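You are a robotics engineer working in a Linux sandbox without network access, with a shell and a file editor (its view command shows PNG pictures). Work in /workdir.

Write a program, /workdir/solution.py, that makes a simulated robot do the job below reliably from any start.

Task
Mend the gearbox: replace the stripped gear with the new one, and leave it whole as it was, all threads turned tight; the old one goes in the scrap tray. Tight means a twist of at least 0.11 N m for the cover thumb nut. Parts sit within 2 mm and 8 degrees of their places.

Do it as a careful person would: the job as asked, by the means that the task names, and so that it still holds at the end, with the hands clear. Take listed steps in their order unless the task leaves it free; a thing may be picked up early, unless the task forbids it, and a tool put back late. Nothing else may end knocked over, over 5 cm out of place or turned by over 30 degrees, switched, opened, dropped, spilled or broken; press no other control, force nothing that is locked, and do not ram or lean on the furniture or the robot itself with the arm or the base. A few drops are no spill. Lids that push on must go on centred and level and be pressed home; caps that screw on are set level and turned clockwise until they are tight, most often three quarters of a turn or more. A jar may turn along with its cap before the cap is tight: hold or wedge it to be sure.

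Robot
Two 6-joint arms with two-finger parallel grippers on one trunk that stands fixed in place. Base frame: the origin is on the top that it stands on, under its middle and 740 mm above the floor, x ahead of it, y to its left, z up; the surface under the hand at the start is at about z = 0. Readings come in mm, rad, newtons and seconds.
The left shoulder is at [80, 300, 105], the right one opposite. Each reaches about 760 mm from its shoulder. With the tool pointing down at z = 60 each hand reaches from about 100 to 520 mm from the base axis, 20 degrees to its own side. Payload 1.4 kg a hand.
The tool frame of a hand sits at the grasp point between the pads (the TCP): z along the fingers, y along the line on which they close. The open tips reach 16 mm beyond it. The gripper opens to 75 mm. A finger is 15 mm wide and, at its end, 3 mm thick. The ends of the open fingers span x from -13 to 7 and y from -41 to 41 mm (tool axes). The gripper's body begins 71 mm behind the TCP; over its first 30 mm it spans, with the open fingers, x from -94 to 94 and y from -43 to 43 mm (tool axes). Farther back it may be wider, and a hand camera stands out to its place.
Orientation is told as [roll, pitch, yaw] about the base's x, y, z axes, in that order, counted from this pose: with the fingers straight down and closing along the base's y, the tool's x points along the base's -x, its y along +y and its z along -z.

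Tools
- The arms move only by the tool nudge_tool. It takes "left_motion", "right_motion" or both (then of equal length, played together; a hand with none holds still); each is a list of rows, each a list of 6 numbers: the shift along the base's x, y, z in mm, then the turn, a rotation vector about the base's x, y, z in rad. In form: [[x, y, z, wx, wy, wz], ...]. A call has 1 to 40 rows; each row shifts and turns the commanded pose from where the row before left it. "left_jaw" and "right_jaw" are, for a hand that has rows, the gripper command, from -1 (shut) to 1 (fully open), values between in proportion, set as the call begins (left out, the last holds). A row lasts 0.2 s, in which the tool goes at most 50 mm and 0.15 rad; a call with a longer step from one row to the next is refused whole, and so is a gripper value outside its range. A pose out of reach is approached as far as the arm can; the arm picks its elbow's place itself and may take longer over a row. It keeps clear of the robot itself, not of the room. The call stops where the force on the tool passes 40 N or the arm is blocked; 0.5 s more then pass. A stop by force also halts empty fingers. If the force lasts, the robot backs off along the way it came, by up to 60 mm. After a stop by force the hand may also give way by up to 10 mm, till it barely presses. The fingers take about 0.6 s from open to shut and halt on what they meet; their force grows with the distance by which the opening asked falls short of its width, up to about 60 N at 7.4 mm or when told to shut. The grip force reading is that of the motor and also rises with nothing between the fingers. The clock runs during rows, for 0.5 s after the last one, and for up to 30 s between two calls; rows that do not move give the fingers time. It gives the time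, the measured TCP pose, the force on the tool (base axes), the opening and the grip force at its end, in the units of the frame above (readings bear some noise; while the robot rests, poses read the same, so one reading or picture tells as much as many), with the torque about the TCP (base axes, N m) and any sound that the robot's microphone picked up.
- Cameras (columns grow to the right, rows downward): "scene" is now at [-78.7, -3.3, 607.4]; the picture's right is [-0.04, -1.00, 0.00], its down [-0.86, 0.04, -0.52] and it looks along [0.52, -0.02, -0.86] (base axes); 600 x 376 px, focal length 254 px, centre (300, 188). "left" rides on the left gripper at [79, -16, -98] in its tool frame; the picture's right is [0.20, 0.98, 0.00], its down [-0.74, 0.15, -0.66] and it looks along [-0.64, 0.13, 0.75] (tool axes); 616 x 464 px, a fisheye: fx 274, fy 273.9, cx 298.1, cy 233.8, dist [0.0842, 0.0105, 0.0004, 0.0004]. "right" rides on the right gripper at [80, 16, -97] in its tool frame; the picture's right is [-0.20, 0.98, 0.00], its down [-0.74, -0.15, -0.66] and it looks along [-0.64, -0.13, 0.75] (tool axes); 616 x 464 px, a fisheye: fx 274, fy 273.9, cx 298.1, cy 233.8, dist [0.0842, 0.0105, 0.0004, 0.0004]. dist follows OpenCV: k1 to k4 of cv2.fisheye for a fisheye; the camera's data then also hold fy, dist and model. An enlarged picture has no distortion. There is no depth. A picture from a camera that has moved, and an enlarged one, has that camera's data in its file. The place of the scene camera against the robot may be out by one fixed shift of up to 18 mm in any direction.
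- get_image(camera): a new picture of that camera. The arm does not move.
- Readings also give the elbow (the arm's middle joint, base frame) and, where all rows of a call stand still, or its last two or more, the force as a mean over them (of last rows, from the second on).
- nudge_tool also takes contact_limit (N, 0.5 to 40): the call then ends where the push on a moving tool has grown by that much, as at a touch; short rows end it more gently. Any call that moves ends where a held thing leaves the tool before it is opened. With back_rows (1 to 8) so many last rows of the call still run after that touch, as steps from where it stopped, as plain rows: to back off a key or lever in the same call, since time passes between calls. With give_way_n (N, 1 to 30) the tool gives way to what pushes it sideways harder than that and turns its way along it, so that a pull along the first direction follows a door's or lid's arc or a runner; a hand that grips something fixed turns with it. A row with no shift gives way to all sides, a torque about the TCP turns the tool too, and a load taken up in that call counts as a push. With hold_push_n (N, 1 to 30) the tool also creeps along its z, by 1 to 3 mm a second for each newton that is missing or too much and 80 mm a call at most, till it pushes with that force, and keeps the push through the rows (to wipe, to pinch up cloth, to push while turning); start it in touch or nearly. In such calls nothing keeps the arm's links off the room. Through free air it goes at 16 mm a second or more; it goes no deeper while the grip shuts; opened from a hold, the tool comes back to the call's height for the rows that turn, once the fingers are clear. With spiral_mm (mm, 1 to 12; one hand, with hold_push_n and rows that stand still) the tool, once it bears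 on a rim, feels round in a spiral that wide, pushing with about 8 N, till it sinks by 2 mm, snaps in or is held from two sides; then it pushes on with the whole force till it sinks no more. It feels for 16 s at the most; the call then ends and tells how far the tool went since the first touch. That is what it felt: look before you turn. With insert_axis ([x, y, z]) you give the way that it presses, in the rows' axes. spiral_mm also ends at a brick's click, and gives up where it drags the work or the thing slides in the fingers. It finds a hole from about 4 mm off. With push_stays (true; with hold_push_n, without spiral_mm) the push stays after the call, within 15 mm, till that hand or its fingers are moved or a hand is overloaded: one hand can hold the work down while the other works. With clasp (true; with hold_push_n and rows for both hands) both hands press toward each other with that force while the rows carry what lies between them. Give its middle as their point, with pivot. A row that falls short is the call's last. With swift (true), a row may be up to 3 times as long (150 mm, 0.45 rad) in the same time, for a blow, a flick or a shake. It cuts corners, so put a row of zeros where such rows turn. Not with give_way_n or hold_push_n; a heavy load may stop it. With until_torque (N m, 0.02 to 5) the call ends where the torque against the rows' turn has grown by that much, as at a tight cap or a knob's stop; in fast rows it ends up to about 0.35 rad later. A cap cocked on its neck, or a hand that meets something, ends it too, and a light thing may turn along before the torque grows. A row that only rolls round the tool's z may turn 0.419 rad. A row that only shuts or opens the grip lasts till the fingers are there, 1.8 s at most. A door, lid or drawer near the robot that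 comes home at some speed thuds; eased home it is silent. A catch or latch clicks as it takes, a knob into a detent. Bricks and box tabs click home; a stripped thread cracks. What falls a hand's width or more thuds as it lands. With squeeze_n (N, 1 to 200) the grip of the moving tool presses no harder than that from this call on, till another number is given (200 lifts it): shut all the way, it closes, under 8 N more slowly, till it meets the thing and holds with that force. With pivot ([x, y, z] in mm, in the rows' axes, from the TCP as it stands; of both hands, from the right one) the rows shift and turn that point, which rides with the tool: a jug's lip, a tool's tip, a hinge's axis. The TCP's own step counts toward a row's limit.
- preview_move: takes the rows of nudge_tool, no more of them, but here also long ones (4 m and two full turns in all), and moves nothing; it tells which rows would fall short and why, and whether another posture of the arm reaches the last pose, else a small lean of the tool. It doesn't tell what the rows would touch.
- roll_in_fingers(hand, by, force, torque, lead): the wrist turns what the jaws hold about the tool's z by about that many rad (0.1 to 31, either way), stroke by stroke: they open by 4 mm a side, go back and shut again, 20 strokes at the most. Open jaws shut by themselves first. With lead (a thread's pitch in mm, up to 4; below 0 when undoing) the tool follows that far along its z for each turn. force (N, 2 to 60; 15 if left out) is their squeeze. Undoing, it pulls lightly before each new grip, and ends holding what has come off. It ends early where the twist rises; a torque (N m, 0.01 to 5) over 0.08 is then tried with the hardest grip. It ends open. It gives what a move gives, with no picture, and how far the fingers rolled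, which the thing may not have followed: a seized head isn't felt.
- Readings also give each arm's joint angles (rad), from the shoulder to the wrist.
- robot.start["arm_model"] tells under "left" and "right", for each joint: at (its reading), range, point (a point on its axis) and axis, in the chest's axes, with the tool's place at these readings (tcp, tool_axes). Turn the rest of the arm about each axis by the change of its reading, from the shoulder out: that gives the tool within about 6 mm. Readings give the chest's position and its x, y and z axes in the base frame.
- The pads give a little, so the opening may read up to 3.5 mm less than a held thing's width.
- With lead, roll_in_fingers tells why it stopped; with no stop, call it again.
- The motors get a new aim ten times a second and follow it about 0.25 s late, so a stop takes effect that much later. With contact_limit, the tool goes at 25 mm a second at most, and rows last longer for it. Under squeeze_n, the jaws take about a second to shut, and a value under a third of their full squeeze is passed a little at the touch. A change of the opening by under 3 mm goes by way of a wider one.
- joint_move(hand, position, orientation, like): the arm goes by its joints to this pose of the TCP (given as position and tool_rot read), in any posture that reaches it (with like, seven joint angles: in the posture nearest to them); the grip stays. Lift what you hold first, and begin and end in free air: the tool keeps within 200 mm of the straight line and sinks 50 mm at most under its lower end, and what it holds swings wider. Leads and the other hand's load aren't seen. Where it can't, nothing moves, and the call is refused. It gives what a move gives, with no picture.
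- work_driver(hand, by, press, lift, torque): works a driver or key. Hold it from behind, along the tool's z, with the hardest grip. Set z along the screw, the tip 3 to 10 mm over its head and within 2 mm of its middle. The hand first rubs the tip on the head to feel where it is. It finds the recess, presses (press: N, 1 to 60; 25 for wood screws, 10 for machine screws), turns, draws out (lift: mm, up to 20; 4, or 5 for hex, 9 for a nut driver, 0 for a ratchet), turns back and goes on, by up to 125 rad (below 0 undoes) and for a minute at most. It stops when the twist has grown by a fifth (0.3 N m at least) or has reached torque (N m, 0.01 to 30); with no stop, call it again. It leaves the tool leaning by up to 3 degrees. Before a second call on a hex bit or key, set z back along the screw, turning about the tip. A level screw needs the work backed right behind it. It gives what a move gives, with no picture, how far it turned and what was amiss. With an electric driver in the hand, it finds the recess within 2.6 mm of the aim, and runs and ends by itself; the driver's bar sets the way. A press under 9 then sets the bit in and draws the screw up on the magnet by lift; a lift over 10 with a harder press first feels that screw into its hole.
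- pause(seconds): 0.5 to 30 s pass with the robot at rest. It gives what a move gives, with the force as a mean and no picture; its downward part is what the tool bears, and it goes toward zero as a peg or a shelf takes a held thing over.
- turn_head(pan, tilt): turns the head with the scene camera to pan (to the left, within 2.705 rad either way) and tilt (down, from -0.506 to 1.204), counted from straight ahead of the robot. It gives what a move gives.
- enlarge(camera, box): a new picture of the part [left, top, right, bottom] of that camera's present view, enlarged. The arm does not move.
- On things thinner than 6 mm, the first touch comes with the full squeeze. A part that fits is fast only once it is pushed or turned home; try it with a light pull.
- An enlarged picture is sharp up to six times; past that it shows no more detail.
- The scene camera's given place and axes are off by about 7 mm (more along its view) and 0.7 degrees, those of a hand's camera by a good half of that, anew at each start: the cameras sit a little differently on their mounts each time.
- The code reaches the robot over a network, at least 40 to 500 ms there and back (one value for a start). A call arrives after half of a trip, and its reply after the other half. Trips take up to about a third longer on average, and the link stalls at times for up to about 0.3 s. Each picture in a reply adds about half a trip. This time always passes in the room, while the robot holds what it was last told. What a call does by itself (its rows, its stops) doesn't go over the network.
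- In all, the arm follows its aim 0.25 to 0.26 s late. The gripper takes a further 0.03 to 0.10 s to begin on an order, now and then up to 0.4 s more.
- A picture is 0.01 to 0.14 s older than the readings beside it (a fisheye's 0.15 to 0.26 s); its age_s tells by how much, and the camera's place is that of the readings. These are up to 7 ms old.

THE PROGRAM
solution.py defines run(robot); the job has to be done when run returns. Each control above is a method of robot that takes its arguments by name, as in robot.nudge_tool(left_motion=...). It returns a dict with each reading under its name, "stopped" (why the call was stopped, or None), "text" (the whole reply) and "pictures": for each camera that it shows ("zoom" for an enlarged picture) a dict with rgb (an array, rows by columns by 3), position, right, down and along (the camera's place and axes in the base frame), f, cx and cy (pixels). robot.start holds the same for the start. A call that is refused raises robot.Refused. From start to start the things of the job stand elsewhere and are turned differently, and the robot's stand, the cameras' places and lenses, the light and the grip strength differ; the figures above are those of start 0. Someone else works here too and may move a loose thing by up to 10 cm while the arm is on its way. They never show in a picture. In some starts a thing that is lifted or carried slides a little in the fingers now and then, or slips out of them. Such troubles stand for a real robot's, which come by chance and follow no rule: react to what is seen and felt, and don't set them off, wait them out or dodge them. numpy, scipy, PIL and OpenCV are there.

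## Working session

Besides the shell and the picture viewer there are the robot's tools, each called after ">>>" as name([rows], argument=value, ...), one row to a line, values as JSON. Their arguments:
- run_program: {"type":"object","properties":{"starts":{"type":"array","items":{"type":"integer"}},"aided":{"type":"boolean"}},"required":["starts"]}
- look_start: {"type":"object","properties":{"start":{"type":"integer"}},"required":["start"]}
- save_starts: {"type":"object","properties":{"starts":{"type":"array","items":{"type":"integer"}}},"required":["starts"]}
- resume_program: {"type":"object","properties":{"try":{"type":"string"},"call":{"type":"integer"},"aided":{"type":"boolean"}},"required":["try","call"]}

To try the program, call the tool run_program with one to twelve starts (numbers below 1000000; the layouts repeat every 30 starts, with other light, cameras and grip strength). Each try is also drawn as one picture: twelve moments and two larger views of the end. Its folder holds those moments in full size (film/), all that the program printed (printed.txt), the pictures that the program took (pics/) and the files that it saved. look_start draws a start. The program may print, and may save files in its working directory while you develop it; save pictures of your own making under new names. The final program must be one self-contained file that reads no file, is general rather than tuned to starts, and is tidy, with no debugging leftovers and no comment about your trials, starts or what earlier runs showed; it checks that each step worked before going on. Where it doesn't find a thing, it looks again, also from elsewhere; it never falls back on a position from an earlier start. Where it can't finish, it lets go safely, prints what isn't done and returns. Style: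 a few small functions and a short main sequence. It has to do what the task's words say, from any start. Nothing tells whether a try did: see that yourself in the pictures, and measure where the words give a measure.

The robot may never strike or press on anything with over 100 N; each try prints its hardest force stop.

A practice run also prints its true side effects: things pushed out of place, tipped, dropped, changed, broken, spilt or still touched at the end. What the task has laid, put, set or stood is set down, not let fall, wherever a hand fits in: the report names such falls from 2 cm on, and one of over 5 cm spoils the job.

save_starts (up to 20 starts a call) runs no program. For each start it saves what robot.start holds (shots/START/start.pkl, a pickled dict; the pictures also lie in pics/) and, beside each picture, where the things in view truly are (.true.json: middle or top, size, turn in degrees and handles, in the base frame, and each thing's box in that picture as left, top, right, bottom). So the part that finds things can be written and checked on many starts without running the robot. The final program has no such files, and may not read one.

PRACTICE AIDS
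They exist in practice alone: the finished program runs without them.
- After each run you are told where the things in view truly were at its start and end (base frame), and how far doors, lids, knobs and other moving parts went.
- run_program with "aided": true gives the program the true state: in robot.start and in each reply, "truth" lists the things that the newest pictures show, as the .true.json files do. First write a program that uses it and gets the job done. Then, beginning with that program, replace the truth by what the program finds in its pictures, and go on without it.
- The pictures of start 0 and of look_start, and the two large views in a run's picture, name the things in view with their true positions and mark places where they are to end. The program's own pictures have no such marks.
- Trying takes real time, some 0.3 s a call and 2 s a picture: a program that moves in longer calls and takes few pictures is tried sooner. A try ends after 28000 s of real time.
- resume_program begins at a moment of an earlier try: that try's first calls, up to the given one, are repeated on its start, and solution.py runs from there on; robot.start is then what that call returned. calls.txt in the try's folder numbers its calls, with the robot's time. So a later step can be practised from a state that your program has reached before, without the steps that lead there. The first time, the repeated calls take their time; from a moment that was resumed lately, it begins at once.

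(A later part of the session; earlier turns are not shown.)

```bash
cd /workdir && wc -l src/*.py && cat src/10_geometry.py src/20_vision.py src/30_models.py
```

```text
   72 src/10_geometry.py
  225 src/20_vision.py
  135 src/30_models.py
  247 src/40_arm.py
  121 src/50_sight.py
  364 src/60_bench.py
  284 src/70_steps.py
   29 src/80_main.py
 1477 total
from dataclasses import dataclass
from functools import cached_property
from itertools import islice, product

import cv2
import numpy as np
from scipy.ndimage import binary_opening, distance_transform_edt, gaussian_filter
from scipy.optimize import least_squares
from scipy.spatial.transform import Rotation

# ---------------------------------------------------------------- poses (4 x 4, mm and rad)

X, Y, Z = np.eye(3)
DOWN = np.diag([-1.0, 1.0, -1.0])
LEVER = 100.0                                   # mm that weigh as much as one rad


def pose(position=(0, 0, 0), axes=np.eye(3)):
    T = np.eye(4)
    T[:3, :3], T[:3, 3] = axes, position
    return T


def turn(vector):
    return cv2.Rodrigues(np.array(vector, float))[0]


def twist(six):
    return pose(six[:3], turn(six[3:]))


def inverse(T):
    return pose(-T[:3, :3].T @ T[:3, 3], T[:3, :3].T)


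def carry(T, points):
    return np.asarray(points, float) @ T[:3, :3].T + T[:3, 3]


def step_between(A, B):
    """Shift and rotation vector, in the outer frame, that take pose A to pose B."""
    return np.r_[B[:3, 3] - A[:3, 3], Rotation.from_matrix(B[:3, :3] @ A[:3, :3].T).as_rotvec()]


def stepped(T, six):
    return pose(T[:3, 3] + six[:3], turn(six[3:]) @ T[:3, :3])


def shifted(T, shift):
    return pose(T[:3, 3] + shift, T[:3, :3])


def unit(v):
    v = np.asarray(v, float)
    return v / np.maximum(np.linalg.norm(v, axis=-1, keepdims=True), 1e-9)


def length(v):
    return np.linalg.norm(v, axis=-1)


def yaw_of(T):
    return np.arctan2(-T[0, 1], T[1, 1])


def tilt_of(T):
    return np.arccos(np.clip(T[2, 2], -1, 1))


def wrapped(angle, period=2 * np.pi):
    return (angle + period / 2) % period - period / 2


# ---------------------------------------------------------------- pictures and edge fitting

# Mixes of red, green and blue that rise from the inside of an outline to its outside.
DARK, BRIGHT, BLACK = np.full(3, 1 / 3), np.full(3, -1 / 3), np.array([-0.5, 0, 1])
NOT_GREEN, BRASS, BLUE = np.array([-1.0, 1, 0]), np.array([-0.7, 0, 0.7]), np.array([1.0, 0, -1])


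class Picture:
    """A camera's picture; `read` is the camera's pose as the robot reads it."""

    cast = np.zeros(2)                          # the light's tint, as logs of green over red and over blue

    def __init__(self, data):
        self.rgb = np.asarray(data["rgb"], np.float32)
        axes = Rotation.from_matrix(np.column_stack([data["right"], data["down"], data["along"]]))
        self.read = pose(data["position"], axes.as_matrix())
        self.focal = np.array([data["f"], data.get("fy", data["f"])])
        self.centre = np.array([data["cx"], data["cy"]]) - 0.5
        self.dist = data["dist"] if data.get("model") == "fisheye" else None
        self.size = np.array(self.rgb.shape[1::-1])

    def bent(self, angle):
        return angle * np.polyval([*self.dist[::-1], 1], angle ** 2)

    def pixel(self, q):
        """Pixels of points given in the camera's frame."""
        q = np.asarray(q, float)
        if self.dist is None:
            return q[..., :2] / np.maximum(q[..., 2:], 1e-3) * self.focal + self.centre
        angle = np.arctan2(length(q[..., :2]), q[..., 2])
        return unit(q[..., :2]) * self.bent(angle)[..., None] * self.focal + self.centre

    def ray(self, pixel):
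        """Unit rays, in the camera's frame, through pixels."""
        flat = (np.asarray(pixel, float) - self.centre) / self.focal
        angle = np.arctan(length(flat))
        if self.dist is not None:
            angles = np.linspace(0, 1.8, 400)
            angle = np.interp(length(flat), self.bent(angles), angles)
        return np.concatenate([unit(flat) * np.sin(angle)[..., None], np.cos(angle)[..., None]], -1)

    def holds(self, pixel, margin=2):
        return np.all((pixel >= margin) & (pixel < self.size - 1 - margin), -1)

    @cached_property
    def tint(self):
        smooth = np.log(cv2.GaussianBlur(self.rgb, (0, 0), 0.8) + 6)
        return smooth[..., 1:2] - smooth[..., ::2]

    def coloured(self, colour):
        """The mask of one colour: mat (the green bench), other, brass, red or glare."""
        over_red, over_blue = (self.tint - self.cast).transpose(2, 0, 1)
        mat = (over_red > 0.12) & (np.abs(over_blue - 0.1) < 0.2)
        return {"mat": mat, "other": ~mat, "brass": (over_blue > 0.5) & (over_red > -0.9),
                "red": (over_red < -0.5) & (over_blue < 0.3), "glare": self.rgb[..., :2].min(2) > 240}[colour]

    def covered_by(self, T, *bodies, grown=0):
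        """The mask of convex bodies, given by their points in the frame T."""
        mask = np.zeros(self.rgb.shape[:2], np.uint8)
        for points in bodies:
            pixels = self.pixel(carry(T, points)).clip(-5000, 5000).astype(np.int32)
            cv2.fillConvexPoly(mask, cv2.convexHull(pixels), 1)
        return cv2.distanceTransform(1 - mask, cv2.DIST_L2, 3) <= grown

    def sample(self, pixel, image=None):
        """Interpolated values at pixels."""
        image = self.rgb if image is None else np.asarray(image, np.float32)
        flat = np.asarray(pixel, np.float32).reshape(-1, 2)
        grid = np.resize(flat, (len(flat) // 1024 + 1, 1024, 2))
        values = cv2.remap(image, grid, None, cv2.INTER_LINEAR, borderMode=cv2.BORDER_REPLICATE)
        return values.reshape(-1, *image.shape[2:])[:len(flat)].reshape(*np.shape(pixel)[:-1], *image.shape[2:])


def edges(points, tangents, outward, mix):
    """Edge samples as rows: point, tangent, outward direction, colour mix."""
    return np.hstack(np.broadcast_arrays(points, tangents, outward, mix)).astype(float)


def line(a, b, outward, mix, spacing=2.5):
    a, b = np.asarray(a, float), np.asarray(b, float)
    count = max(2, int(length(b - a) / spacing))
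    share = (np.arange(count)[:, None] + 0.5) / count
    return edges(a + share * (b - a), unit(b - a), outward, mix)


def circle(centre, radius, mix, count=24):
    angle = np.arange(count) * 2 * np.pi / count
    radial = np.column_stack([np.cos(angle), np.sin(angle), 0 * angle])
    return edges(np.add(centre, radius * radial), np.cross(Z, radial), radial, mix)


def rectangle(half_x, half_y, z, mix, spacing=2.5):
    sides = []
    for s in (-1, 1):
        sides.append(line((s * half_x, 1.5 - half_y, z), (s * half_x, half_y - 1.5, z), s * X, mix, spacing))
        sides.append(line((1.5 - half_x, s * half_y, z), (half_x - 1.5, s * half_y, z), s * Y, mix, spacing))
    return np.vstack(sides)


def box_contour(half_x, half_y, low, high, eye, mix):
    """The upper and upright edges that bound a box as seen from `eye`."""
    top = rectangle(half_x, half_y, high, mix)
    parts = [top[np.sum((eye - top[:, :3]) * top[:, 6:9], 1) < 0]]
    for sx in (-1, 1):
        for sy in (-1, 1):
            if (sx * eye[0] > half_x) != (sy * eye[1] > half_y):
                x, y = sx * half_x, sy * half_y
                parts.append(line((x, y, low + 1), (x, y, high - 1), unit((sx, sy, 0)), mix))
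    return np.vstack(parts)


def flanks(centre, radius, low, high, eye, mix, spacing=1.5):
    """The two lines that bound an upright cylinder as seen from `eye`."""
    side = unit(np.cross(Z, np.r_[eye[:2] - centre[:2], 0] + 1e-6))
    feet = [np.r_[centre[:2], 0] + s * radius * side for s in (-1, 1)]
    return np.vstack([line(f + low * Z, f + high * Z, s * side, mix, spacing) for f, s in zip(feet, (-1, 1))])


def behind_box(points, eye, low, high):
    """Which points an axis-aligned box hides from `eye`."""
    way = eye - points + 1e-9
    near, far = np.sort([(low - points) / way, (high - points) / way], 0)
    enter, leave = np.maximum(near.max(1), 0), np.minimum(far.min(1), 1)
    return (leave - enter) * length(way) > 0.6


def find_edges(picture, T, rows, reach):
    """Search across each edge sample. Returns pixels, normals, offsets to the best edge, strengths."""
    at = picture.pixel(carry(T, rows[:, :3]))
    along = unit(picture.pixel(carry(T, rows[:, :3] + 0.1 * rows[:, 3:6])) - at)
    out = picture.pixel(carry(T, rows[:, :3] + 0.1 * rows[:, 6:9])) - at
    normal = along[:, ::-1] * (1, -1)
    normal *= np.where(np.sum(normal * out, 1) < 0, -1, 1)[:, None]
    steps = np.arange(-reach - 1, reach + 1.1, 0.5)
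    grid = at[:, None] + steps[:, None] * normal[:, None]
    colour = sum(picture.sample(grid + k * along[:, None]) for k in (-1, 0, 1)) / 3
    profile = np.einsum("nsc,nc->ns", colour, rows[:, 9:])
    rise = profile[:, 4:] - profile[:, :-4]
    offsets = steps[2:-2]
    peak = (rise[:, 1:-1] >= rise[:, :-2]) & (rise[:, 1:-1] > rise[:, 2:])
    merit = np.where(peak, np.sqrt(np.maximum(rise[:, 1:-1], 0)) * np.exp(-0.5 * (offsets[1:-1] / reach) ** 2), 0)
    index, best = np.arange(len(rows)), merit.argmax(1) + 1
    before, here, after = (rise[index, best + k] for k in (-1, 0, 1))
    fine = np.clip(0.25 * (before - after) / np.minimum(before - 2 * here + after, -1e-6), -0.25, 0.25)
    return at, normal, offsets[best] + fine, np.where(merit.max(1) > 0, here, 0)


def fit_outline(picture, T, outline, spread, reaches=(6, 4, 2.5, 2, 1.5), hidden=None):
    """Refine the pose T of a thing in the camera's frame, so that its outline lies on the picture's edges.

    `outline(eye)` gives the edge samples; `spread` is how far T may be off, in the thing's own axes;
    `hidden` masks pixels that show something else. Returns the pose and the share of matched samples.
    """
    spread, total, share = np.asarray(spread, float), np.zeros(6), 0.0
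    for reach in reaches:
        rows = outline(inverse(T)[:3, 3])
        at = picture.pixel(carry(T, rows[:, :3]))
        seen = picture.holds(at, 3)
        if hidden is not None:
            seen &= picture.sample(at, hidden) == 0
        rows = rows[seen]
        if len(rows) < 8:
            return T, 0.0
        at, normal, offset, strength = find_edges(picture, T, rows, reach)
        slopes = np.column_stack([np.sum((picture.pixel(carry(T @ twist(1e-4 * e), rows[:, :3])) - at) * normal, 1)
                                  for e in np.eye(6)]) / 1e-4 * spread
        trust, change = np.clip((strength - 4) / 12, 0, 1), np.zeros(6)
        for width in (reach, 0.5 * reach, 0.35 * reach, 0.35 * reach):
            weight = trust / (1 + ((offset - slopes @ change) / width) ** 2) ** 2 / (0.5 * reach) ** 2
            change = np.linalg.solve(slopes.T * weight @ slopes + np.eye(6), slopes.T * weight @ offset - total)
        total += change
        T = T @ twist(change * spread)
        share = np.mean(trust * (np.abs(offset - slopes @ change) < 1.0))
    return T, share


def fit_hull(picture, camera, mask, T, points, spread, hidden):
    """Refine the pose T of a thing, so that its `points` reach as far as its `mask` in every direction.

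    Returns the pose and the misfit: the mean miss in mm, with a share for straying from T.
    """
    contours = cv2.findContours(mask.astype(np.uint8), cv2.RETR_EXTERNAL, cv2.CHAIN_APPROX_SIMPLE)[0]
    if not contours:
        return T, np.inf
    compass, view = circle((0, 0, 0), 1, DARK, 36)[:, :2], inverse(camera)
    extent = (np.vstack(contours)[:, 0] @ compass.T).max(0) + 0.5
    spread, total, hidden = np.asarray(spread, float), np.zeros(6), hidden.astype(np.float32)
    per_pixel = length(T[:3, 3] - camera[:3, 3]) / picture.focal[0]
    for width in (4, 2, 1, 0.6, 0.4, 0.3, 0.3):
        pixels = picture.pixel(carry(view @ T, points))
        outermost = (pixels @ compass.T).argmax(0)
        at = pixels[outermost]
        seen = picture.holds(at) & (picture.sample(at, hidden) == 0)
        if seen.sum() < 15:
            return T, np.inf
        miss = (extent - np.sum(at * compass, 1)) * per_pixel
        moved = [picture.pixel(carry(view @ stepped(T, 1e-4 * e), points[outermost])) for e in np.eye(6)]
        slopes = np.sum((np.array(moved) - at) * compass, 2).T / 1e-4 * spread * per_pixel
        weight = seen / (1 + (miss / width) ** 2) / width ** 2
        change = np.linalg.solve(slopes.T * weight @ slopes + np.eye(6), slopes.T * weight @ miss - total)
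        total += change
        T = stepped(T, change * spread)
    return T, np.abs(miss - slopes @ change)[seen].mean() + 0.02 * total @ total


def find_mark(picture, T, mark, reach):
    """Find a round mark on a thing whose pose in the camera's frame is about T.

    Returns how far the mark lies from its place, in the thing's axes, and its likeness from 0 to 1.
    """
    centre, radius, band, sense = mark
    step = band / 12
    count = int((reach + radius + band) / step)
    offsets = step * np.dstack(np.meshgrid(*[np.arange(-count, count + 1)] * 2, [0]))
    image = np.log(picture.sample(picture.pixel(carry(T, centre + offsets))).mean(2) + 20)
    rim = count - int((radius + band) / step)
    beyond = length(offsets[rim:-rim, rim:-rim]) - radius
    support = (np.abs(beyond) < band) / np.sum(np.abs(beyond) < band)
    pattern = sense * np.tanh(beyond / 0.2)
    pattern -= np.sum(pattern * support)
    variance = cv2.filter2D(image ** 2, -1, support) - cv2.filter2D(image, -1, support) ** 2
    likeness = cv2.filter2D(image, -1, pattern * support) / np.sqrt((variance + 0.003) * np.sum(pattern ** 2 * support))
    best = np.unravel_index(np.where(length(offsets) < reach, likeness, -1).argmax(), image.shape)
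    return offsets[best], likeness[best]

# ---------------------------------------------------------------- shapes
# The gearbox's frame: origin on the bench under the cover's middle, y along the row of gears, z up.

STUDS = np.array([[0, -42.0, 0], [0, 42.0, 0]])
OUTPUT_PIN = np.array([0, -20.0, 0])
COVER_HALF, COVER_TOP, DECK, STUD_TOP = (19.0, 49.0), 80.5, 47.0, 86.0
NUT_RADIUS, NUT_HEIGHT = 8.0, 14.0
PAD = np.array([1.0, 0, 16.5])                  # the middle of the fingertips in the tool's frame


def finger_outline(gap):
    """Both fingers' contours in the tool's frame, seen with the jaws wide apart."""
    def finger(s):
        def at(x, thickness, z):
            return x, s * (gap / 2 + thickness), z
        return np.vstack([line(at(6.5, 0.5, 16), at(6.5, 2, 16), Z, DARK, 0.4),
                          line(at(6.5, 2.4, 14.5), at(6.5, 6.85, -9), s * Y, DARK, 1.5),
                          line(at(6.5, 7.8, -12.5), at(6.5, 15.2, -30), s * Y, DARK, 1.5),
                          line(at(4, 0, 16.8), at(-3.5, 0, 16.7), Z, DARK, 1.5),
                          line(at(-6.1, 0, 15), at(-20.7, 0, -2), -X, DARK, 1.5)])
    return np.vstack([finger(-1), finger(1)])


def finger_mask(picture, tool, gap):
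    """The pixels that the fingers and the gripper's body may cover; `tool` is given in the camera's frame."""
    lower = [(7.5, -1, 17.5), (7.5, 3, 17.5), (-5.5, -1, 17.5), (-5.5, 3, 17.5), (7.5, 8, -11), (7.5, -1, -11), (-30, -1, -11)]
    upper = lower[4:] + [(7.5, 30, -58), (7.5, -1, -58), (-68, -1, -58)]
    fingers = [(np.array(part) + (0, gap / 2, 0)) * (1, s, 1) for s in (-1, 1) for part in (lower, upper)]
    return picture.covered_by(tool, *fingers, [(x, y, z) for x in (-90, 9) for y in (-70, 0, 70) for z in (-56, -75)])


def hand_points(gap):
    """Points on the fingers and on the underside of the gripper's body and camera."""
    fingers = [(x, side * (gap / 2 + thickness), PAD[2] - rise)
               for rise in (0, 6, 12, 20, 28, 40, 55, 70) for x in np.linspace(-4.5 - 0.88 * rise, 7, 2 + rise // 7)
               for thickness in (0, 2.2 + 0.195 * rise + 0.23 * max(rise - 27, 0)) for side in (-1, 1)]
    body = [(x, y, -71) for x in np.linspace(-94, 94, 24) for y in np.linspace(-43, 43, 11)]
    return np.array(fingers + body + [(110, y, -85) for y in (-10, 15, 40)])


def rings(*sizes):
    """Points on level circles, each given by its radius and height."""
    return np.vstack([circle(height * Z, radius, DARK, 48)[:, :3] for radius, height in sizes])


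def corners(half_x, half_y, low, high):
    return np.array([(x, y, z) for x in (-half_x, half_x) for y in (-half_y, half_y) for z in (low, high)], float)


def gearbox_outline(eye, covered=True):
    """The edges of the gearbox that can be seen from `eye`."""
    top = COVER_TOP if covered else DECK
    parts = [rectangle(34.85, 74.8, 4.9, NOT_GREEN), rectangle(18.05, 64.05, 26.8, DARK), rectangle(*COVER_HALF, 38.3, BLUE)]
    if covered:
        parts += [box_contour(*COVER_HALF, 39, top, eye, DARK), circle(OUTPUT_PIN + COVER_TOP * Z, 9, BRIGHT)]
    else:
        parts += [rectangle(16.75, 46.8, 48, -BLUE)] + [flanks(stud, 2, 50, 82, eye, BRIGHT) for stud in STUDS]
    for sx in (-1, 1):
        for sy in (-1, 1):
            parts += [circle((27 * sx, 68 * sy, 8), 1.37, DARK, 8), circle((10 * sx, 58 * sy, 30), 1.03, DARK, 8),
                      circle((10 * sx, 58 * sy, 30), 2.39, BRIGHT, 8)]
    rows = np.vstack(parts)
    blocks = [((-19, -49, 5), (19, 49, top - 0.1)), ((-17.5, -63.5, 5), (17.5, 63.5, 26.5))]
    if covered:
        blocks += [(stud + (-8, -8, COVER_TOP), stud + (8, 8, COVER_TOP + NUT_HEIGHT)) for stud in STUDS]
    hidden = np.any([behind_box(rows[:, :3], eye, np.array(low), np.array(high)) for low, high in blocks], 0)
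    return rows[~hidden]


def cover_outline(eye):
    """The edges that bound the loose cover as seen from `eye`, and the ring on it."""
    foot, height = rectangle(*COVER_HALF, 0, BLACK), COVER_TOP - DECK
    return np.vstack([box_contour(*COVER_HALF, 0, height, eye, BLACK), circle(OUTPUT_PIN + height * Z, 9, BRIGHT),
                      foot[np.sum((eye - foot[:, :3]) * foot[:, 6:9], 1) > 0]])


def gearbox_blocks(covered):
    """Half width, half length and height of the blocks that hold the gearbox."""
    upper = [(*COVER_HALF, COVER_TOP), (8, 50, 95)] if covered else [(*COVER_HALF, 49), (13, 34, 70), (4, 45, 87)]
    return [(35, 75, 8), (18, 64, 30)] + upper


@dataclass(eq=False)
class Part:
    """A part that comes off. Its frame stands on the middle of its underside, with z along its hole."""

    name: str
    seat: np.ndarray            # where it belongs
    entry: float                # the height at which it meets its pin or stud
    colour: str
    hull: np.ndarray            # points that span what shows in that colour
    rests: tuple                # the tilts, in degrees, at which it can lie on the bench
    neck: float                 # the height of the fingertips on it when it stands upright
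    ledge: float                # the height of what is under the fingertips then
    width: float                # the gap between the fingers then
    waist: tuple = None         # height and width of the grip on it when it does not stand upright
    mark: tuple = None          # a round mark on top: centre, radius, band, 1 if dark inside and -1 if bright
    fitted: bool = True
    place: np.ndarray = None    # its pose on the bench, if known
    seen: np.ndarray = None     # where it last was, if it is lost
    held: np.ndarray = None     # its pose in the tool's frame
    gap: float = 0.0

    @property
    def body(self):
        return np.vstack([self.hull, self.hull * (1, 1, 0)])

    @property
    def radius(self):
        return length(self.hull[:, :2]).max()

    @property
    def round(self):
        return self.waist is not None


def thumb_nut(stud):
    return Part("thumb nut", stud + COVER_TOP * Z, STUD_TOP, "brass", rings((6.8, 0), (8, 2), (8, 12), (6.8, 14)),
                (0, 90), 4.5, 0, 14.7, waist=(7, 14.7))


def middle_gear(name, colour, fitted):
    return Part(name, np.array([0, -1.3, 55]), 70, colour, rings((13.45, 0), (13.45, 4), (7.05, 14)),
                (0, 124, 180), 5.5, 4, 10.4, waist=(2, 24), fitted=fitted)


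def output_gear():
    return Part("output gear", OUTPUT_PIN + 59 * Z, 73.8, "other", rings((13.45, 6), (6.5, 14), (4, 27.3)),
                (0, 118), 7.5, 6, 12.4, waist=(3, 24), mark=(27.3 * Z, 1.33, 1.3, 1))


def gear_cover():
    return Part("cover", DECK * Z, 57.2, "other", corners(*COVER_HALF, 33.5, 33.5),
                (0,), 17, 0, 37.6, mark=(OUTPUT_PIN + 33.5 * Z, 9, 3, -1))
```

```bash
cd /workdir && cat src/40_arm.py src/50_sight.py
```

```text
# ---------------------------------------------------------------- the arm

JOINTS = [0, 1, 3, 4, 5, 6]
STICK = np.radians([0.25, 0.5, 0.42, 0.35, 0.33, 0.38])     # about how far each joint trails its command
FINE = [1, 3, 4, 5]                             # the shoulder and the wrist
WEIGHT = np.r_[1, 1, 1, LEVER, LEVER, LEVER]
WIDE_VIEW = [150, 20, 450, 290]
ALONG = np.pi / 2                               # the hand's yaw at the gearbox: jaws across it


class Trouble(Exception):
    """A step could not be done."""


class Arm:
    """One arm, moved by true poses of its tool in the gearbox's frame.

    The readings are off by centimetres and degrees, so the arm learns its joints' offsets and the
    gearbox's place from pictures of the gearbox, and its camera's place from its own fingertips.
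    """

    def __init__(self, robot, hand):
        self.robot, self.hand = robot, hand
        model, chest = robot.start["arm_model"][hand], np.array(robot.start["chest position"])
        self.zero = np.array(model["at"])[JOINTS]
        self.limits = np.array(model["range"])[JOINTS]
        self.points = np.array(model["point"])[JOINTS] + chest
        self.axes = unit(np.array(model["axis"])[JOINTS])
        self.home = pose(model["tcp"] + chest, Rotation.from_matrix(np.array(model["tool_axes"]).T).as_matrix())
        self.q, self.goal, self.lead, self.stick = self.zero, self.zero, np.zeros(6), STICK
        self.doubt = np.diag([1.0, 0.1]) * STICK[:, None, None] ** 2
        self.load = None                        # the part in the fingers
        self.take(robot.start)
        self.lens = Picture(robot.start["pictures"][hand])
        self.camera, self.camera_fit = inverse(self.read) @ self.lens.read, 0.0
        self.bench, self.offsets, self.rest, self.sightings = np.eye(4), np.zeros(6), np.zeros(6), []
        self.first_bench = self.bench

    def chain(self, q):
        """The tool's pose in the base frame at joint angles q, and its Jacobian."""
        T, axes, points = np.eye(4), [], []
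        for axis, point, angle in zip(self.axes, self.points, q - self.zero):
            axes.append(T[:3, :3] @ axis)
            points.append(carry(T, point))
            R = turn(axis * angle)
            T = T @ pose(point - R @ point, R)
        T = T @ self.home
        return T, np.hstack([np.cross(axes, T[:3, 3] - points), axes]).T

    def angles(self, T, q):
        """The joint angles near q that put the tool at T (base frame), and how far they miss it."""
        before = np.inf
        for _ in range(40):
            here, jacobian = self.chain(q)
            miss, jacobian = step_between(here, T) * WEIGHT, jacobian * WEIGHT[:, None]
            if length(miss) < 0.005 or abs(before - length(miss)) < 0.02 * length(miss):
                break
            before = length(miss)
            change = np.linalg.solve(jacobian.T @ jacobian + 10 * np.eye(6), jacobian.T @ miss)
            q = q + change * min(1, 0.4 / np.abs(change).max())
        return q, length(miss)

    def take(self, reply):
        self.reply = reply
        reading = {key: reply[f"{self.hand}_{key}"] for key in ("position", "tool_rot", "joint angles")}
        self.read = pose(reading["position"], Rotation.from_euler("xyz", reading["tool_rot"]).as_matrix() @ DOWN)
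        self.q = self.angles(self.read, np.array(reading["joint angles"])[JOINTS])[0]
        self.gap = reply[f"{self.hand}_finger_gap"]
        self.force = np.array(reply.get(f"{self.hand}_mean force", reply[f"{self.hand}_force"]))
        self.torque = np.array(reply[f"{self.hand}_torque"])

    @property
    def tool(self):
        return inverse(self.bench) @ self.chain(self.q + self.offsets + self.rest)[0]

    @property
    def eye(self):
        return self.tool @ self.camera

    @property
    def carried(self):
        """Where the middle of the held part's underside is."""
        return carry(self.tool, self.load.held[:3, 3])

    @property
    def holds(self):
        return self.gap > self.load.gap - 4

    def aim(self, T):
        """The joint readings at which the tool truly is at T."""
        slip = self.offsets + self.rest
        q = self.angles(self.bench @ T, self.q + slip)[0] - slip
        return np.clip(wrapped(q - self.limits.mean(1)) + self.limits.mean(1), *(self.limits + (0.03, -0.03)).T)

    def margin(self, *poses):
        """How far (rad) the arm stays from its joints' ends and from its own foot; below zero is out of reach."""
        slip, margins = self.offsets + self.rest, []
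        for T in poses:
            way = (self.bench @ T)[:2, 3] - self.points[0, :2]
            heading = np.arctan2(way[1], way[0])
            q, miss = self.angles(self.bench @ T, np.r_[heading, self.zero[1:]])
            q = wrapped(q - slip - self.limits.mean(1)) + self.limits.mean(1)
            margins += [*(q - self.limits[:, 0]), *(self.limits[:, 1] - q), (length(way) - 120) / 300, 1 - 2 * miss]
        return min(margins)

    def sighted(self, tool):
        """Learn from a picture that the tool is at this pose now."""
        self.sightings = [s for s in self.sightings if length(s[0] - self.q) > 0.12][-24:] + [(self.q, tool)]

        def misfit(x):
            bench = self.first_bench @ twist(x[:6])
            misses = [step_between(bench @ T, self.chain(q + x[6:])[0]) / np.repeat([1.0, 0.004], 3) for q, T in self.sightings]
            return np.concatenate(misses + [x / np.r_[25, 25, 4, 0.02, 0.02, 0.1, np.full(6, 0.035)]])

        start = np.r_[np.zeros(6), self.offsets]
        x = least_squares(misfit, start, x_scale=np.r_[WEIGHT[::-1], np.ones(6)], method="lm", max_nfev=40).x
        self.bench, self.offsets = self.first_bench @ twist(x[:6]), x[6:]
        self.rest = self.angles(self.bench @ tool, self.q + self.offsets)[0] - self.q - self.offsets

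    def command(self, way, leads, jaw=None, squeeze=None, pace=30.0, first=0, rest=1, free=True, **options):
        """Move through the joint readings in `way`, the command ahead of each by its lead."""
        start, poses, last = self.q, [self.chain(self.q + self.lead)[0]], self.q
        for q, lead in zip(way, leads):
            pieces = int(abs(q - last)[-1] / 1.5) + 1
            poses += [self.chain(last + (q - last) * (k + 1) / pieces + lead)[0] for k in range(pieces)]
            last = q
        rows = [np.zeros(6)] * first
        for A, B in zip(poses, poses[1:]):
            step = step_between(A, B)
            count = int(max(length(step[:3]) / pace, length(step[3:]) / (0.3 if options.get("swift") else 0.14))) + 1
            rows += [step / count] * count
        rows += [np.zeros(6)] * rest
        if jaw is not None:
            options[f"{self.hand}_jaw"] = float(np.clip(jaw / 37.5 - 1, -1, 1))
        if squeeze is not None:
            options["squeeze_n"] = float(squeeze)
        for row in range(0, len(rows), 40):
            self.take(self.robot.nudge_tool(**{f"{self.hand}_motion": np.array(rows[row:row + 40]).tolist()}, **options))
            if self.reply["stopped"] or any("out of reach" in key for key in self.reply):
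                self.goal, self.lead = self.q, np.zeros(6)
                self.doubt[:, 0, 0] += 4 * STICK ** 2
                break
        else:
            self.goal, self.lead = way[-1], way[-1] + leads[-1] - self.q
            if free:
                self.learn_friction(self.q - start, leads[-1])
        if self.load and not self.holds:
            raise Trouble(f"the {self.load.name} slipped out of the fingers")

    def learn_friction(self, moved, wanted):
        """In free air no joint trails its command by more than its friction, and a moving one by just that.

        A Kalman filter for each joint revises its lead and its friction by this.
        """
        self.doubt += np.diag([1.0, 0.02]) * (0.01 * STICK ** 2 + (0.012 * length(moved)) ** 2)[:, None, None]
        sliding = moved * np.sign(wanted) > 0.002
        sense = np.where(sliding, np.sign(wanted), np.sign(self.lead))
        slope = np.column_stack([np.ones(6), -sense]) * (sliding | (np.abs(self.lead) > self.stick))[:, None]
        share = np.einsum("jab,jb->ja", self.doubt, slope)
        gain = share / (np.sum(share * slope, 1) + 0.09 * STICK ** 2)[:, None]
        lead, stick = (gain * (sense * self.stick - self.lead)[:, None]).T
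        self.lead, self.stick = self.lead + lead, np.clip(self.stick + stick, 0.4 * STICK, 2 * STICK)
        self.doubt -= gain[:, :, None] * share[:, None, :]

    def move(self, *targets, **options):
        """Go through the targets along straight lines, each joint's command ahead by its friction."""
        start = np.where(np.abs(self.goal - self.q) < 0.01, self.goal, self.q)
        way = np.array([start] + [self.aim(T) for T in targets])
        leads = [np.clip(self.q + self.lead - start, -self.stick, self.stick)]
        for needed in np.diff(way, axis=0):
            leads.append(np.clip(leads[-1] + self.stick * needed / 0.001, -self.stick, self.stick))
        self.command(way, [leads[1], *leads[1:]], **options)

    def push(self, goal, least, stuck):
        """Send on the joints that miss their goal by more than `least`, stuck ones harder. Tells which stick."""
        start, needed = self.q, (goal - self.q) * (np.abs(goal - self.q) > least)
        sense = np.sign(needed)
        ahead = np.clip(sense * self.lead + 0.25 * self.stick * stuck, 0.75 * self.stick, 2 * self.stick)
        if needed.any():
            self.command([start + needed], [np.where(sense, sense * ahead, self.lead)], rest=0)
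        return np.abs(self.q - start) < 0.3 * np.abs(needed)

    def settle(self, target, within=0.5, tries=4):
        """Close in on the target by the readings."""
        stuck = False
        for _ in range(tries):
            if length(step_between(self.tool, target) * WEIGHT * (1, 1, 0.6, 0.5, 0.5, 0.3)) < within:
                return
            stuck = self.push(self.aim(target), 0.0006, stuck)

    def creep(self, point, shift, yaw):
        """Shift a point of the tool a little and turn it about the vertical, by the shoulder and the wrist alone."""
        T, jacobian = self.chain(self.q + self.offsets + self.rest)
        slopes = np.vstack([self.bench[:3, :3].T @ (jacobian[:3] + np.cross(jacobian[3:].T, T[:3, :3] @ point).T), jacobian[5]])
        goal, stuck = self.q.copy(), False
        goal[FINE] += np.linalg.solve(slopes[:, FINE], [*shift, yaw])
        for _ in range(3):
            stuck = self.push(goal, (1, 0.003, 1, 0.0012, 0.0012, 0.003), stuck)

    def dip(self, depth):
        """Lower or lift the tool a little by the shoulder alone: that goes straighter than a move of all joints."""
        needed = -depth / self.chain(self.q)[1][2, 1] * np.eye(6)[1]
        lead = np.where(needed, np.sign(needed) * self.stick, self.lead)
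        self.command([self.q, self.q + needed], [lead, lead], pace=2.5, free=False)

    def sink(self, target, step=2.0):
        """Go down in steps to the target. Tells whether something held the tool up before."""
        heights = [self.tool[2, 3]]
        for above in np.arange(heights[0] - target[2, 3] - step, -step, -step):
            self.move(shifted(target, above * Z), free=False, rest=0)
            heights.append(self.tool[2, 3])
            if len(heights) > 2 and heights[-3] - heights[-1] < 0.7 * step and heights[-1] - target[2, 3] - above > step:
                return True
        return False

    def jaws(self, opening, squeeze=None, rest=4):
        self.command([self.goal], [self.q + self.lead - self.goal], jaw=opening, squeeze=squeeze, rest=rest, free=False)

    def picture(self, box=None):
        """A picture from the hand's camera, enlarged to `box` if one is given."""
        if box is None:
            return Picture(self.robot.get_image(camera=self.hand)["pictures"][self.hand])
        return Picture(self.robot.enlarge(camera=self.hand, box=[int(v) for v in box])["pictures"]["zoom"])

    def close_up(self, point, radius):
        """An enlarged picture that shows at least `radius` around a point."""
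        seen = carry(inverse(self.eye), point)
        half = np.clip(1.2 * radius * self.lens.focal[0] / length(seen), 45, 150)
        middle = np.clip(self.lens.pixel(seen), half, self.lens.size - half)
        return self.picture([*(middle - half), *(middle + half)])

    def calibrate(self, picture):
        """Find the camera's place on the hand from the open fingers."""
        rows, reaches = finger_outline(self.gap), np.array([4, 3, 2, 1.2, 0.8, 0.6, 0.5]) * picture.focal[0] / 130
        fits = [fit_outline(picture, inverse(self.camera) @ pose((x, y, 0)), lambda eye: rows, [4] * 3 + [0.004] * 3, reaches)
                for x in (-5, 0, 5) for y in (-4, 4)]
        tool, share = max(fits, key=lambda fit: fit[1])
        if share > max(self.camera_fit, 0.6):
            self.camera, self.camera_fit = inverse(tool), share
        note('calib', round(share, 2), inverse(tool)[:3, 3]) #dbg


def grasp(point, yaw=ALONG, lean=0.0, along=PAD):
    """The tool's pose, fingers down but for the lean, that puts the tool's point `along` at `point`."""
    axes = turn(yaw * Z) @ turn(-lean * Y) @ DOWN
    return pose(np.asarray(point, float) - axes @ along, axes)

# ---------------------------------------------------------------- finding things


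def blobs(mask, least):
    """Centres and areas of the patches of a mask."""
    count, _, stats, centres = cv2.connectedComponentsWithStats(mask.astype(np.uint8))
    return [(centres[i], stats[i, cv2.CC_STAT_AREA]) for i in range(1, count) if stats[i, cv2.CC_STAT_AREA] >= least]


def balance_white(picture):
    """Take the light's tint from the green mat."""
    tint = picture.tint[(picture.tint[..., 0] > 0.1) & (np.abs(picture.tint[..., 1] - 0.1) < 0.3)]
    if len(tint) > 1000:
        Picture.cast = np.median(tint, 0) - (0.26, 0.1)


def on_level(picture, camera, pixel, height):
    """Where the rays through pixels meet the level plane at this height."""
    rays = picture.ray(pixel) @ camera[:3, :3].T
    return camera[:3, 3] + rays * ((height - camera[2, 3]) / np.minimum(rays[..., 2:], -0.02))


def find_gearbox(picture, camera, hidden=None):
    """Find the closed gearbox by its two nuts. Returns its pose in the camera's frame and the fit's quality."""
    best, spots = (None, 0.0), [on_level(picture, camera, centre, 90) for centre, _ in blobs(picture.coloured("brass"), 12)]
    for a in spots:
        for b in spots:
            span = b - a
            if not 60 < length(span) < 115 or span[1] < 0.7 * length(span):
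                continue
            middle = camera[:3, 3] + ((a + b) / 2 - camera[:3, 3]) * 84 / length(span)
            between = picture.pixel(carry(inverse(camera), a + np.outer([0.5, 0.6, 0.7], span) - 8 * Z))
            if picture.sample(between).mean() > 120:
                continue
            for tilt in [(x, y, 0) for x in (-0.07, 0, 0.07) for y in (-0.07, 0, 0.07)]:
                T = inverse(camera) @ pose(middle, turn(Z * np.arctan2(-span[0], span[1])) @ turn(tilt)) @ pose(-91 * Z)
                fit = fit_outline(picture, T, gearbox_outline, [9, 9, 6, 0.08, 0.08, 0.05], (14, 10, 6, 4, 2.5, 2, 1.5), hidden)
                best = max(best, fit, key=lambda f: f[1])
    return best



def colour_of(part, picture):
    """The pixels that could show this part."""
    if part.colour == "brass":
        return picture.coloured("brass") | picture.coloured("glare")
    return picture.coloured("other") & ~picture.coloured("brass") & ~picture.coloured("red")


def stances(part, point):
    """The poses in which a part could rest on the bench with its middle over this point."""
    for tilt in np.radians(part.rests):
        for yaw in [0] if part.round and abs(np.sin(tilt)) < 0.1 else np.arange(12) * np.pi / 6:
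            axes = turn(yaw * Z) @ turn(tilt * Y)
            body = part.body @ axes.T
            yield pose(np.r_[point[:2] - (body.min(0) + body.max(0))[:2] / 2, -body[:, 2].min()], axes)


def match(part, picture, camera, guess, spread, hidden):
    """Fit a part that lies near `guess` to a picture. Returns its pose and the misfit."""
    colour = binary_opening(colour_of(part, picture) & ~hidden, np.ones((3, 3)))
    per_mm = picture.focal[0] / length(guess[:3, 3] - camera[:3, 3])
    for reach in (12, 8, 5):
        expected = picture.covered_by(inverse(camera) @ guess, part.hull)
        mask = colour & picture.covered_by(inverse(camera) @ guess, part.hull, grown=reach * per_mm)
        if min(mask.sum(), (expected & ~hidden).sum()) < 0.2 * expected.sum() + 1:
            return guess, np.inf
        height = carry(guess, part.hull.mean(0))[2]
        here, there = (on_level(picture, camera, np.argwhere(m).mean(0)[::-1], height) for m in (expected & ~hidden, mask))
        guess = shifted(guess, there - here)
    T, misfit = fit_hull(picture, camera, mask, guess, part.hull, spread, hidden)
    if part.mark and tilt_of(T) < 0.3:
        shift, likeness = find_mark(picture, inverse(camera) @ T, part.mark, 5)
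        return T @ pose(shift * (likeness > 0.7)), misfit / 2 + max(0.85 - likeness, 0)
    return T, misfit


class Chart:
    """What the hand's camera has seen of the bench, cell by cell."""

    CELL, HALF = 4.0, 100
    cells = CELL * np.stack(np.meshgrid(*[np.arange(-HALF, HALF)] * 2, [0], indexing="ij"), -1)[:, :, 0]

    def __init__(self):
        self.seen, self.free, self.red = np.zeros((3, *self.cells.shape[:2]), bool)

    def index(self, points):
        return tuple(np.clip(np.round(points[..., :2] / self.CELL) + self.HALF, 0, 2 * self.HALF - 1).astype(int).T)

    def enter(self, picture, camera, hidden, known):
        """Enter a picture; `known` masks parts that are kept track of elsewhere."""
        for layer, mask, height in [(self.seen, ~hidden, 0), (self.free, picture.coloured("mat") | known, 0),
                                    (self.red, picture.coloured("red"), 11)]:
            points = carry(inverse(camera), self.cells + height * Z)
            pixels = picture.pixel(points)
            shown = picture.holds(pixels) & (picture.sample(pixels, hidden) == 0) & (length(points) < 460)
            layer[shown] = picture.sample(pixels, mask)[shown] > 0.5

    def heights(self, covered, parts):
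        """How high things may stand: broad ones, such as the leaflet, are taken to rise toward their middle."""
        depth = self.CELL * distance_transform_edt(self.seen & ~self.free)
        heights = np.where(self.free, 0, np.clip(1.4 * depth, 28, 260))
        for half_x, half_y, height in gearbox_blocks(covered):
            heights[np.all(np.abs(self.cells[..., :2]) <= (half_x + 2, half_y + 2), -1)] = height
        for part in parts:
            body = carry(part.place, part.body)
            outline = cv2.convexHull(np.column_stack(self.index(body)[::-1]).astype(np.int32))
            cv2.fillConvexPoly(heights, outline, body[:, 2].max())
        return heights

    def clearance(self, heights, points):
        """How far the points stay above whatever stands under them."""
        under = heights[self.index(points)]
        return np.where(under > 0, points[:, 2] - under, np.inf).min()

    def tray(self):
        """The middle of the red tray, or None."""
        depth = self.CELL * distance_transform_edt(self.red)
        middles = self.cells[depth > max(depth.max() - 5, 30)]
        return middles.mean(0) if len(middles) and np.ptp(middles, axis=0).max() < 60 else None
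```

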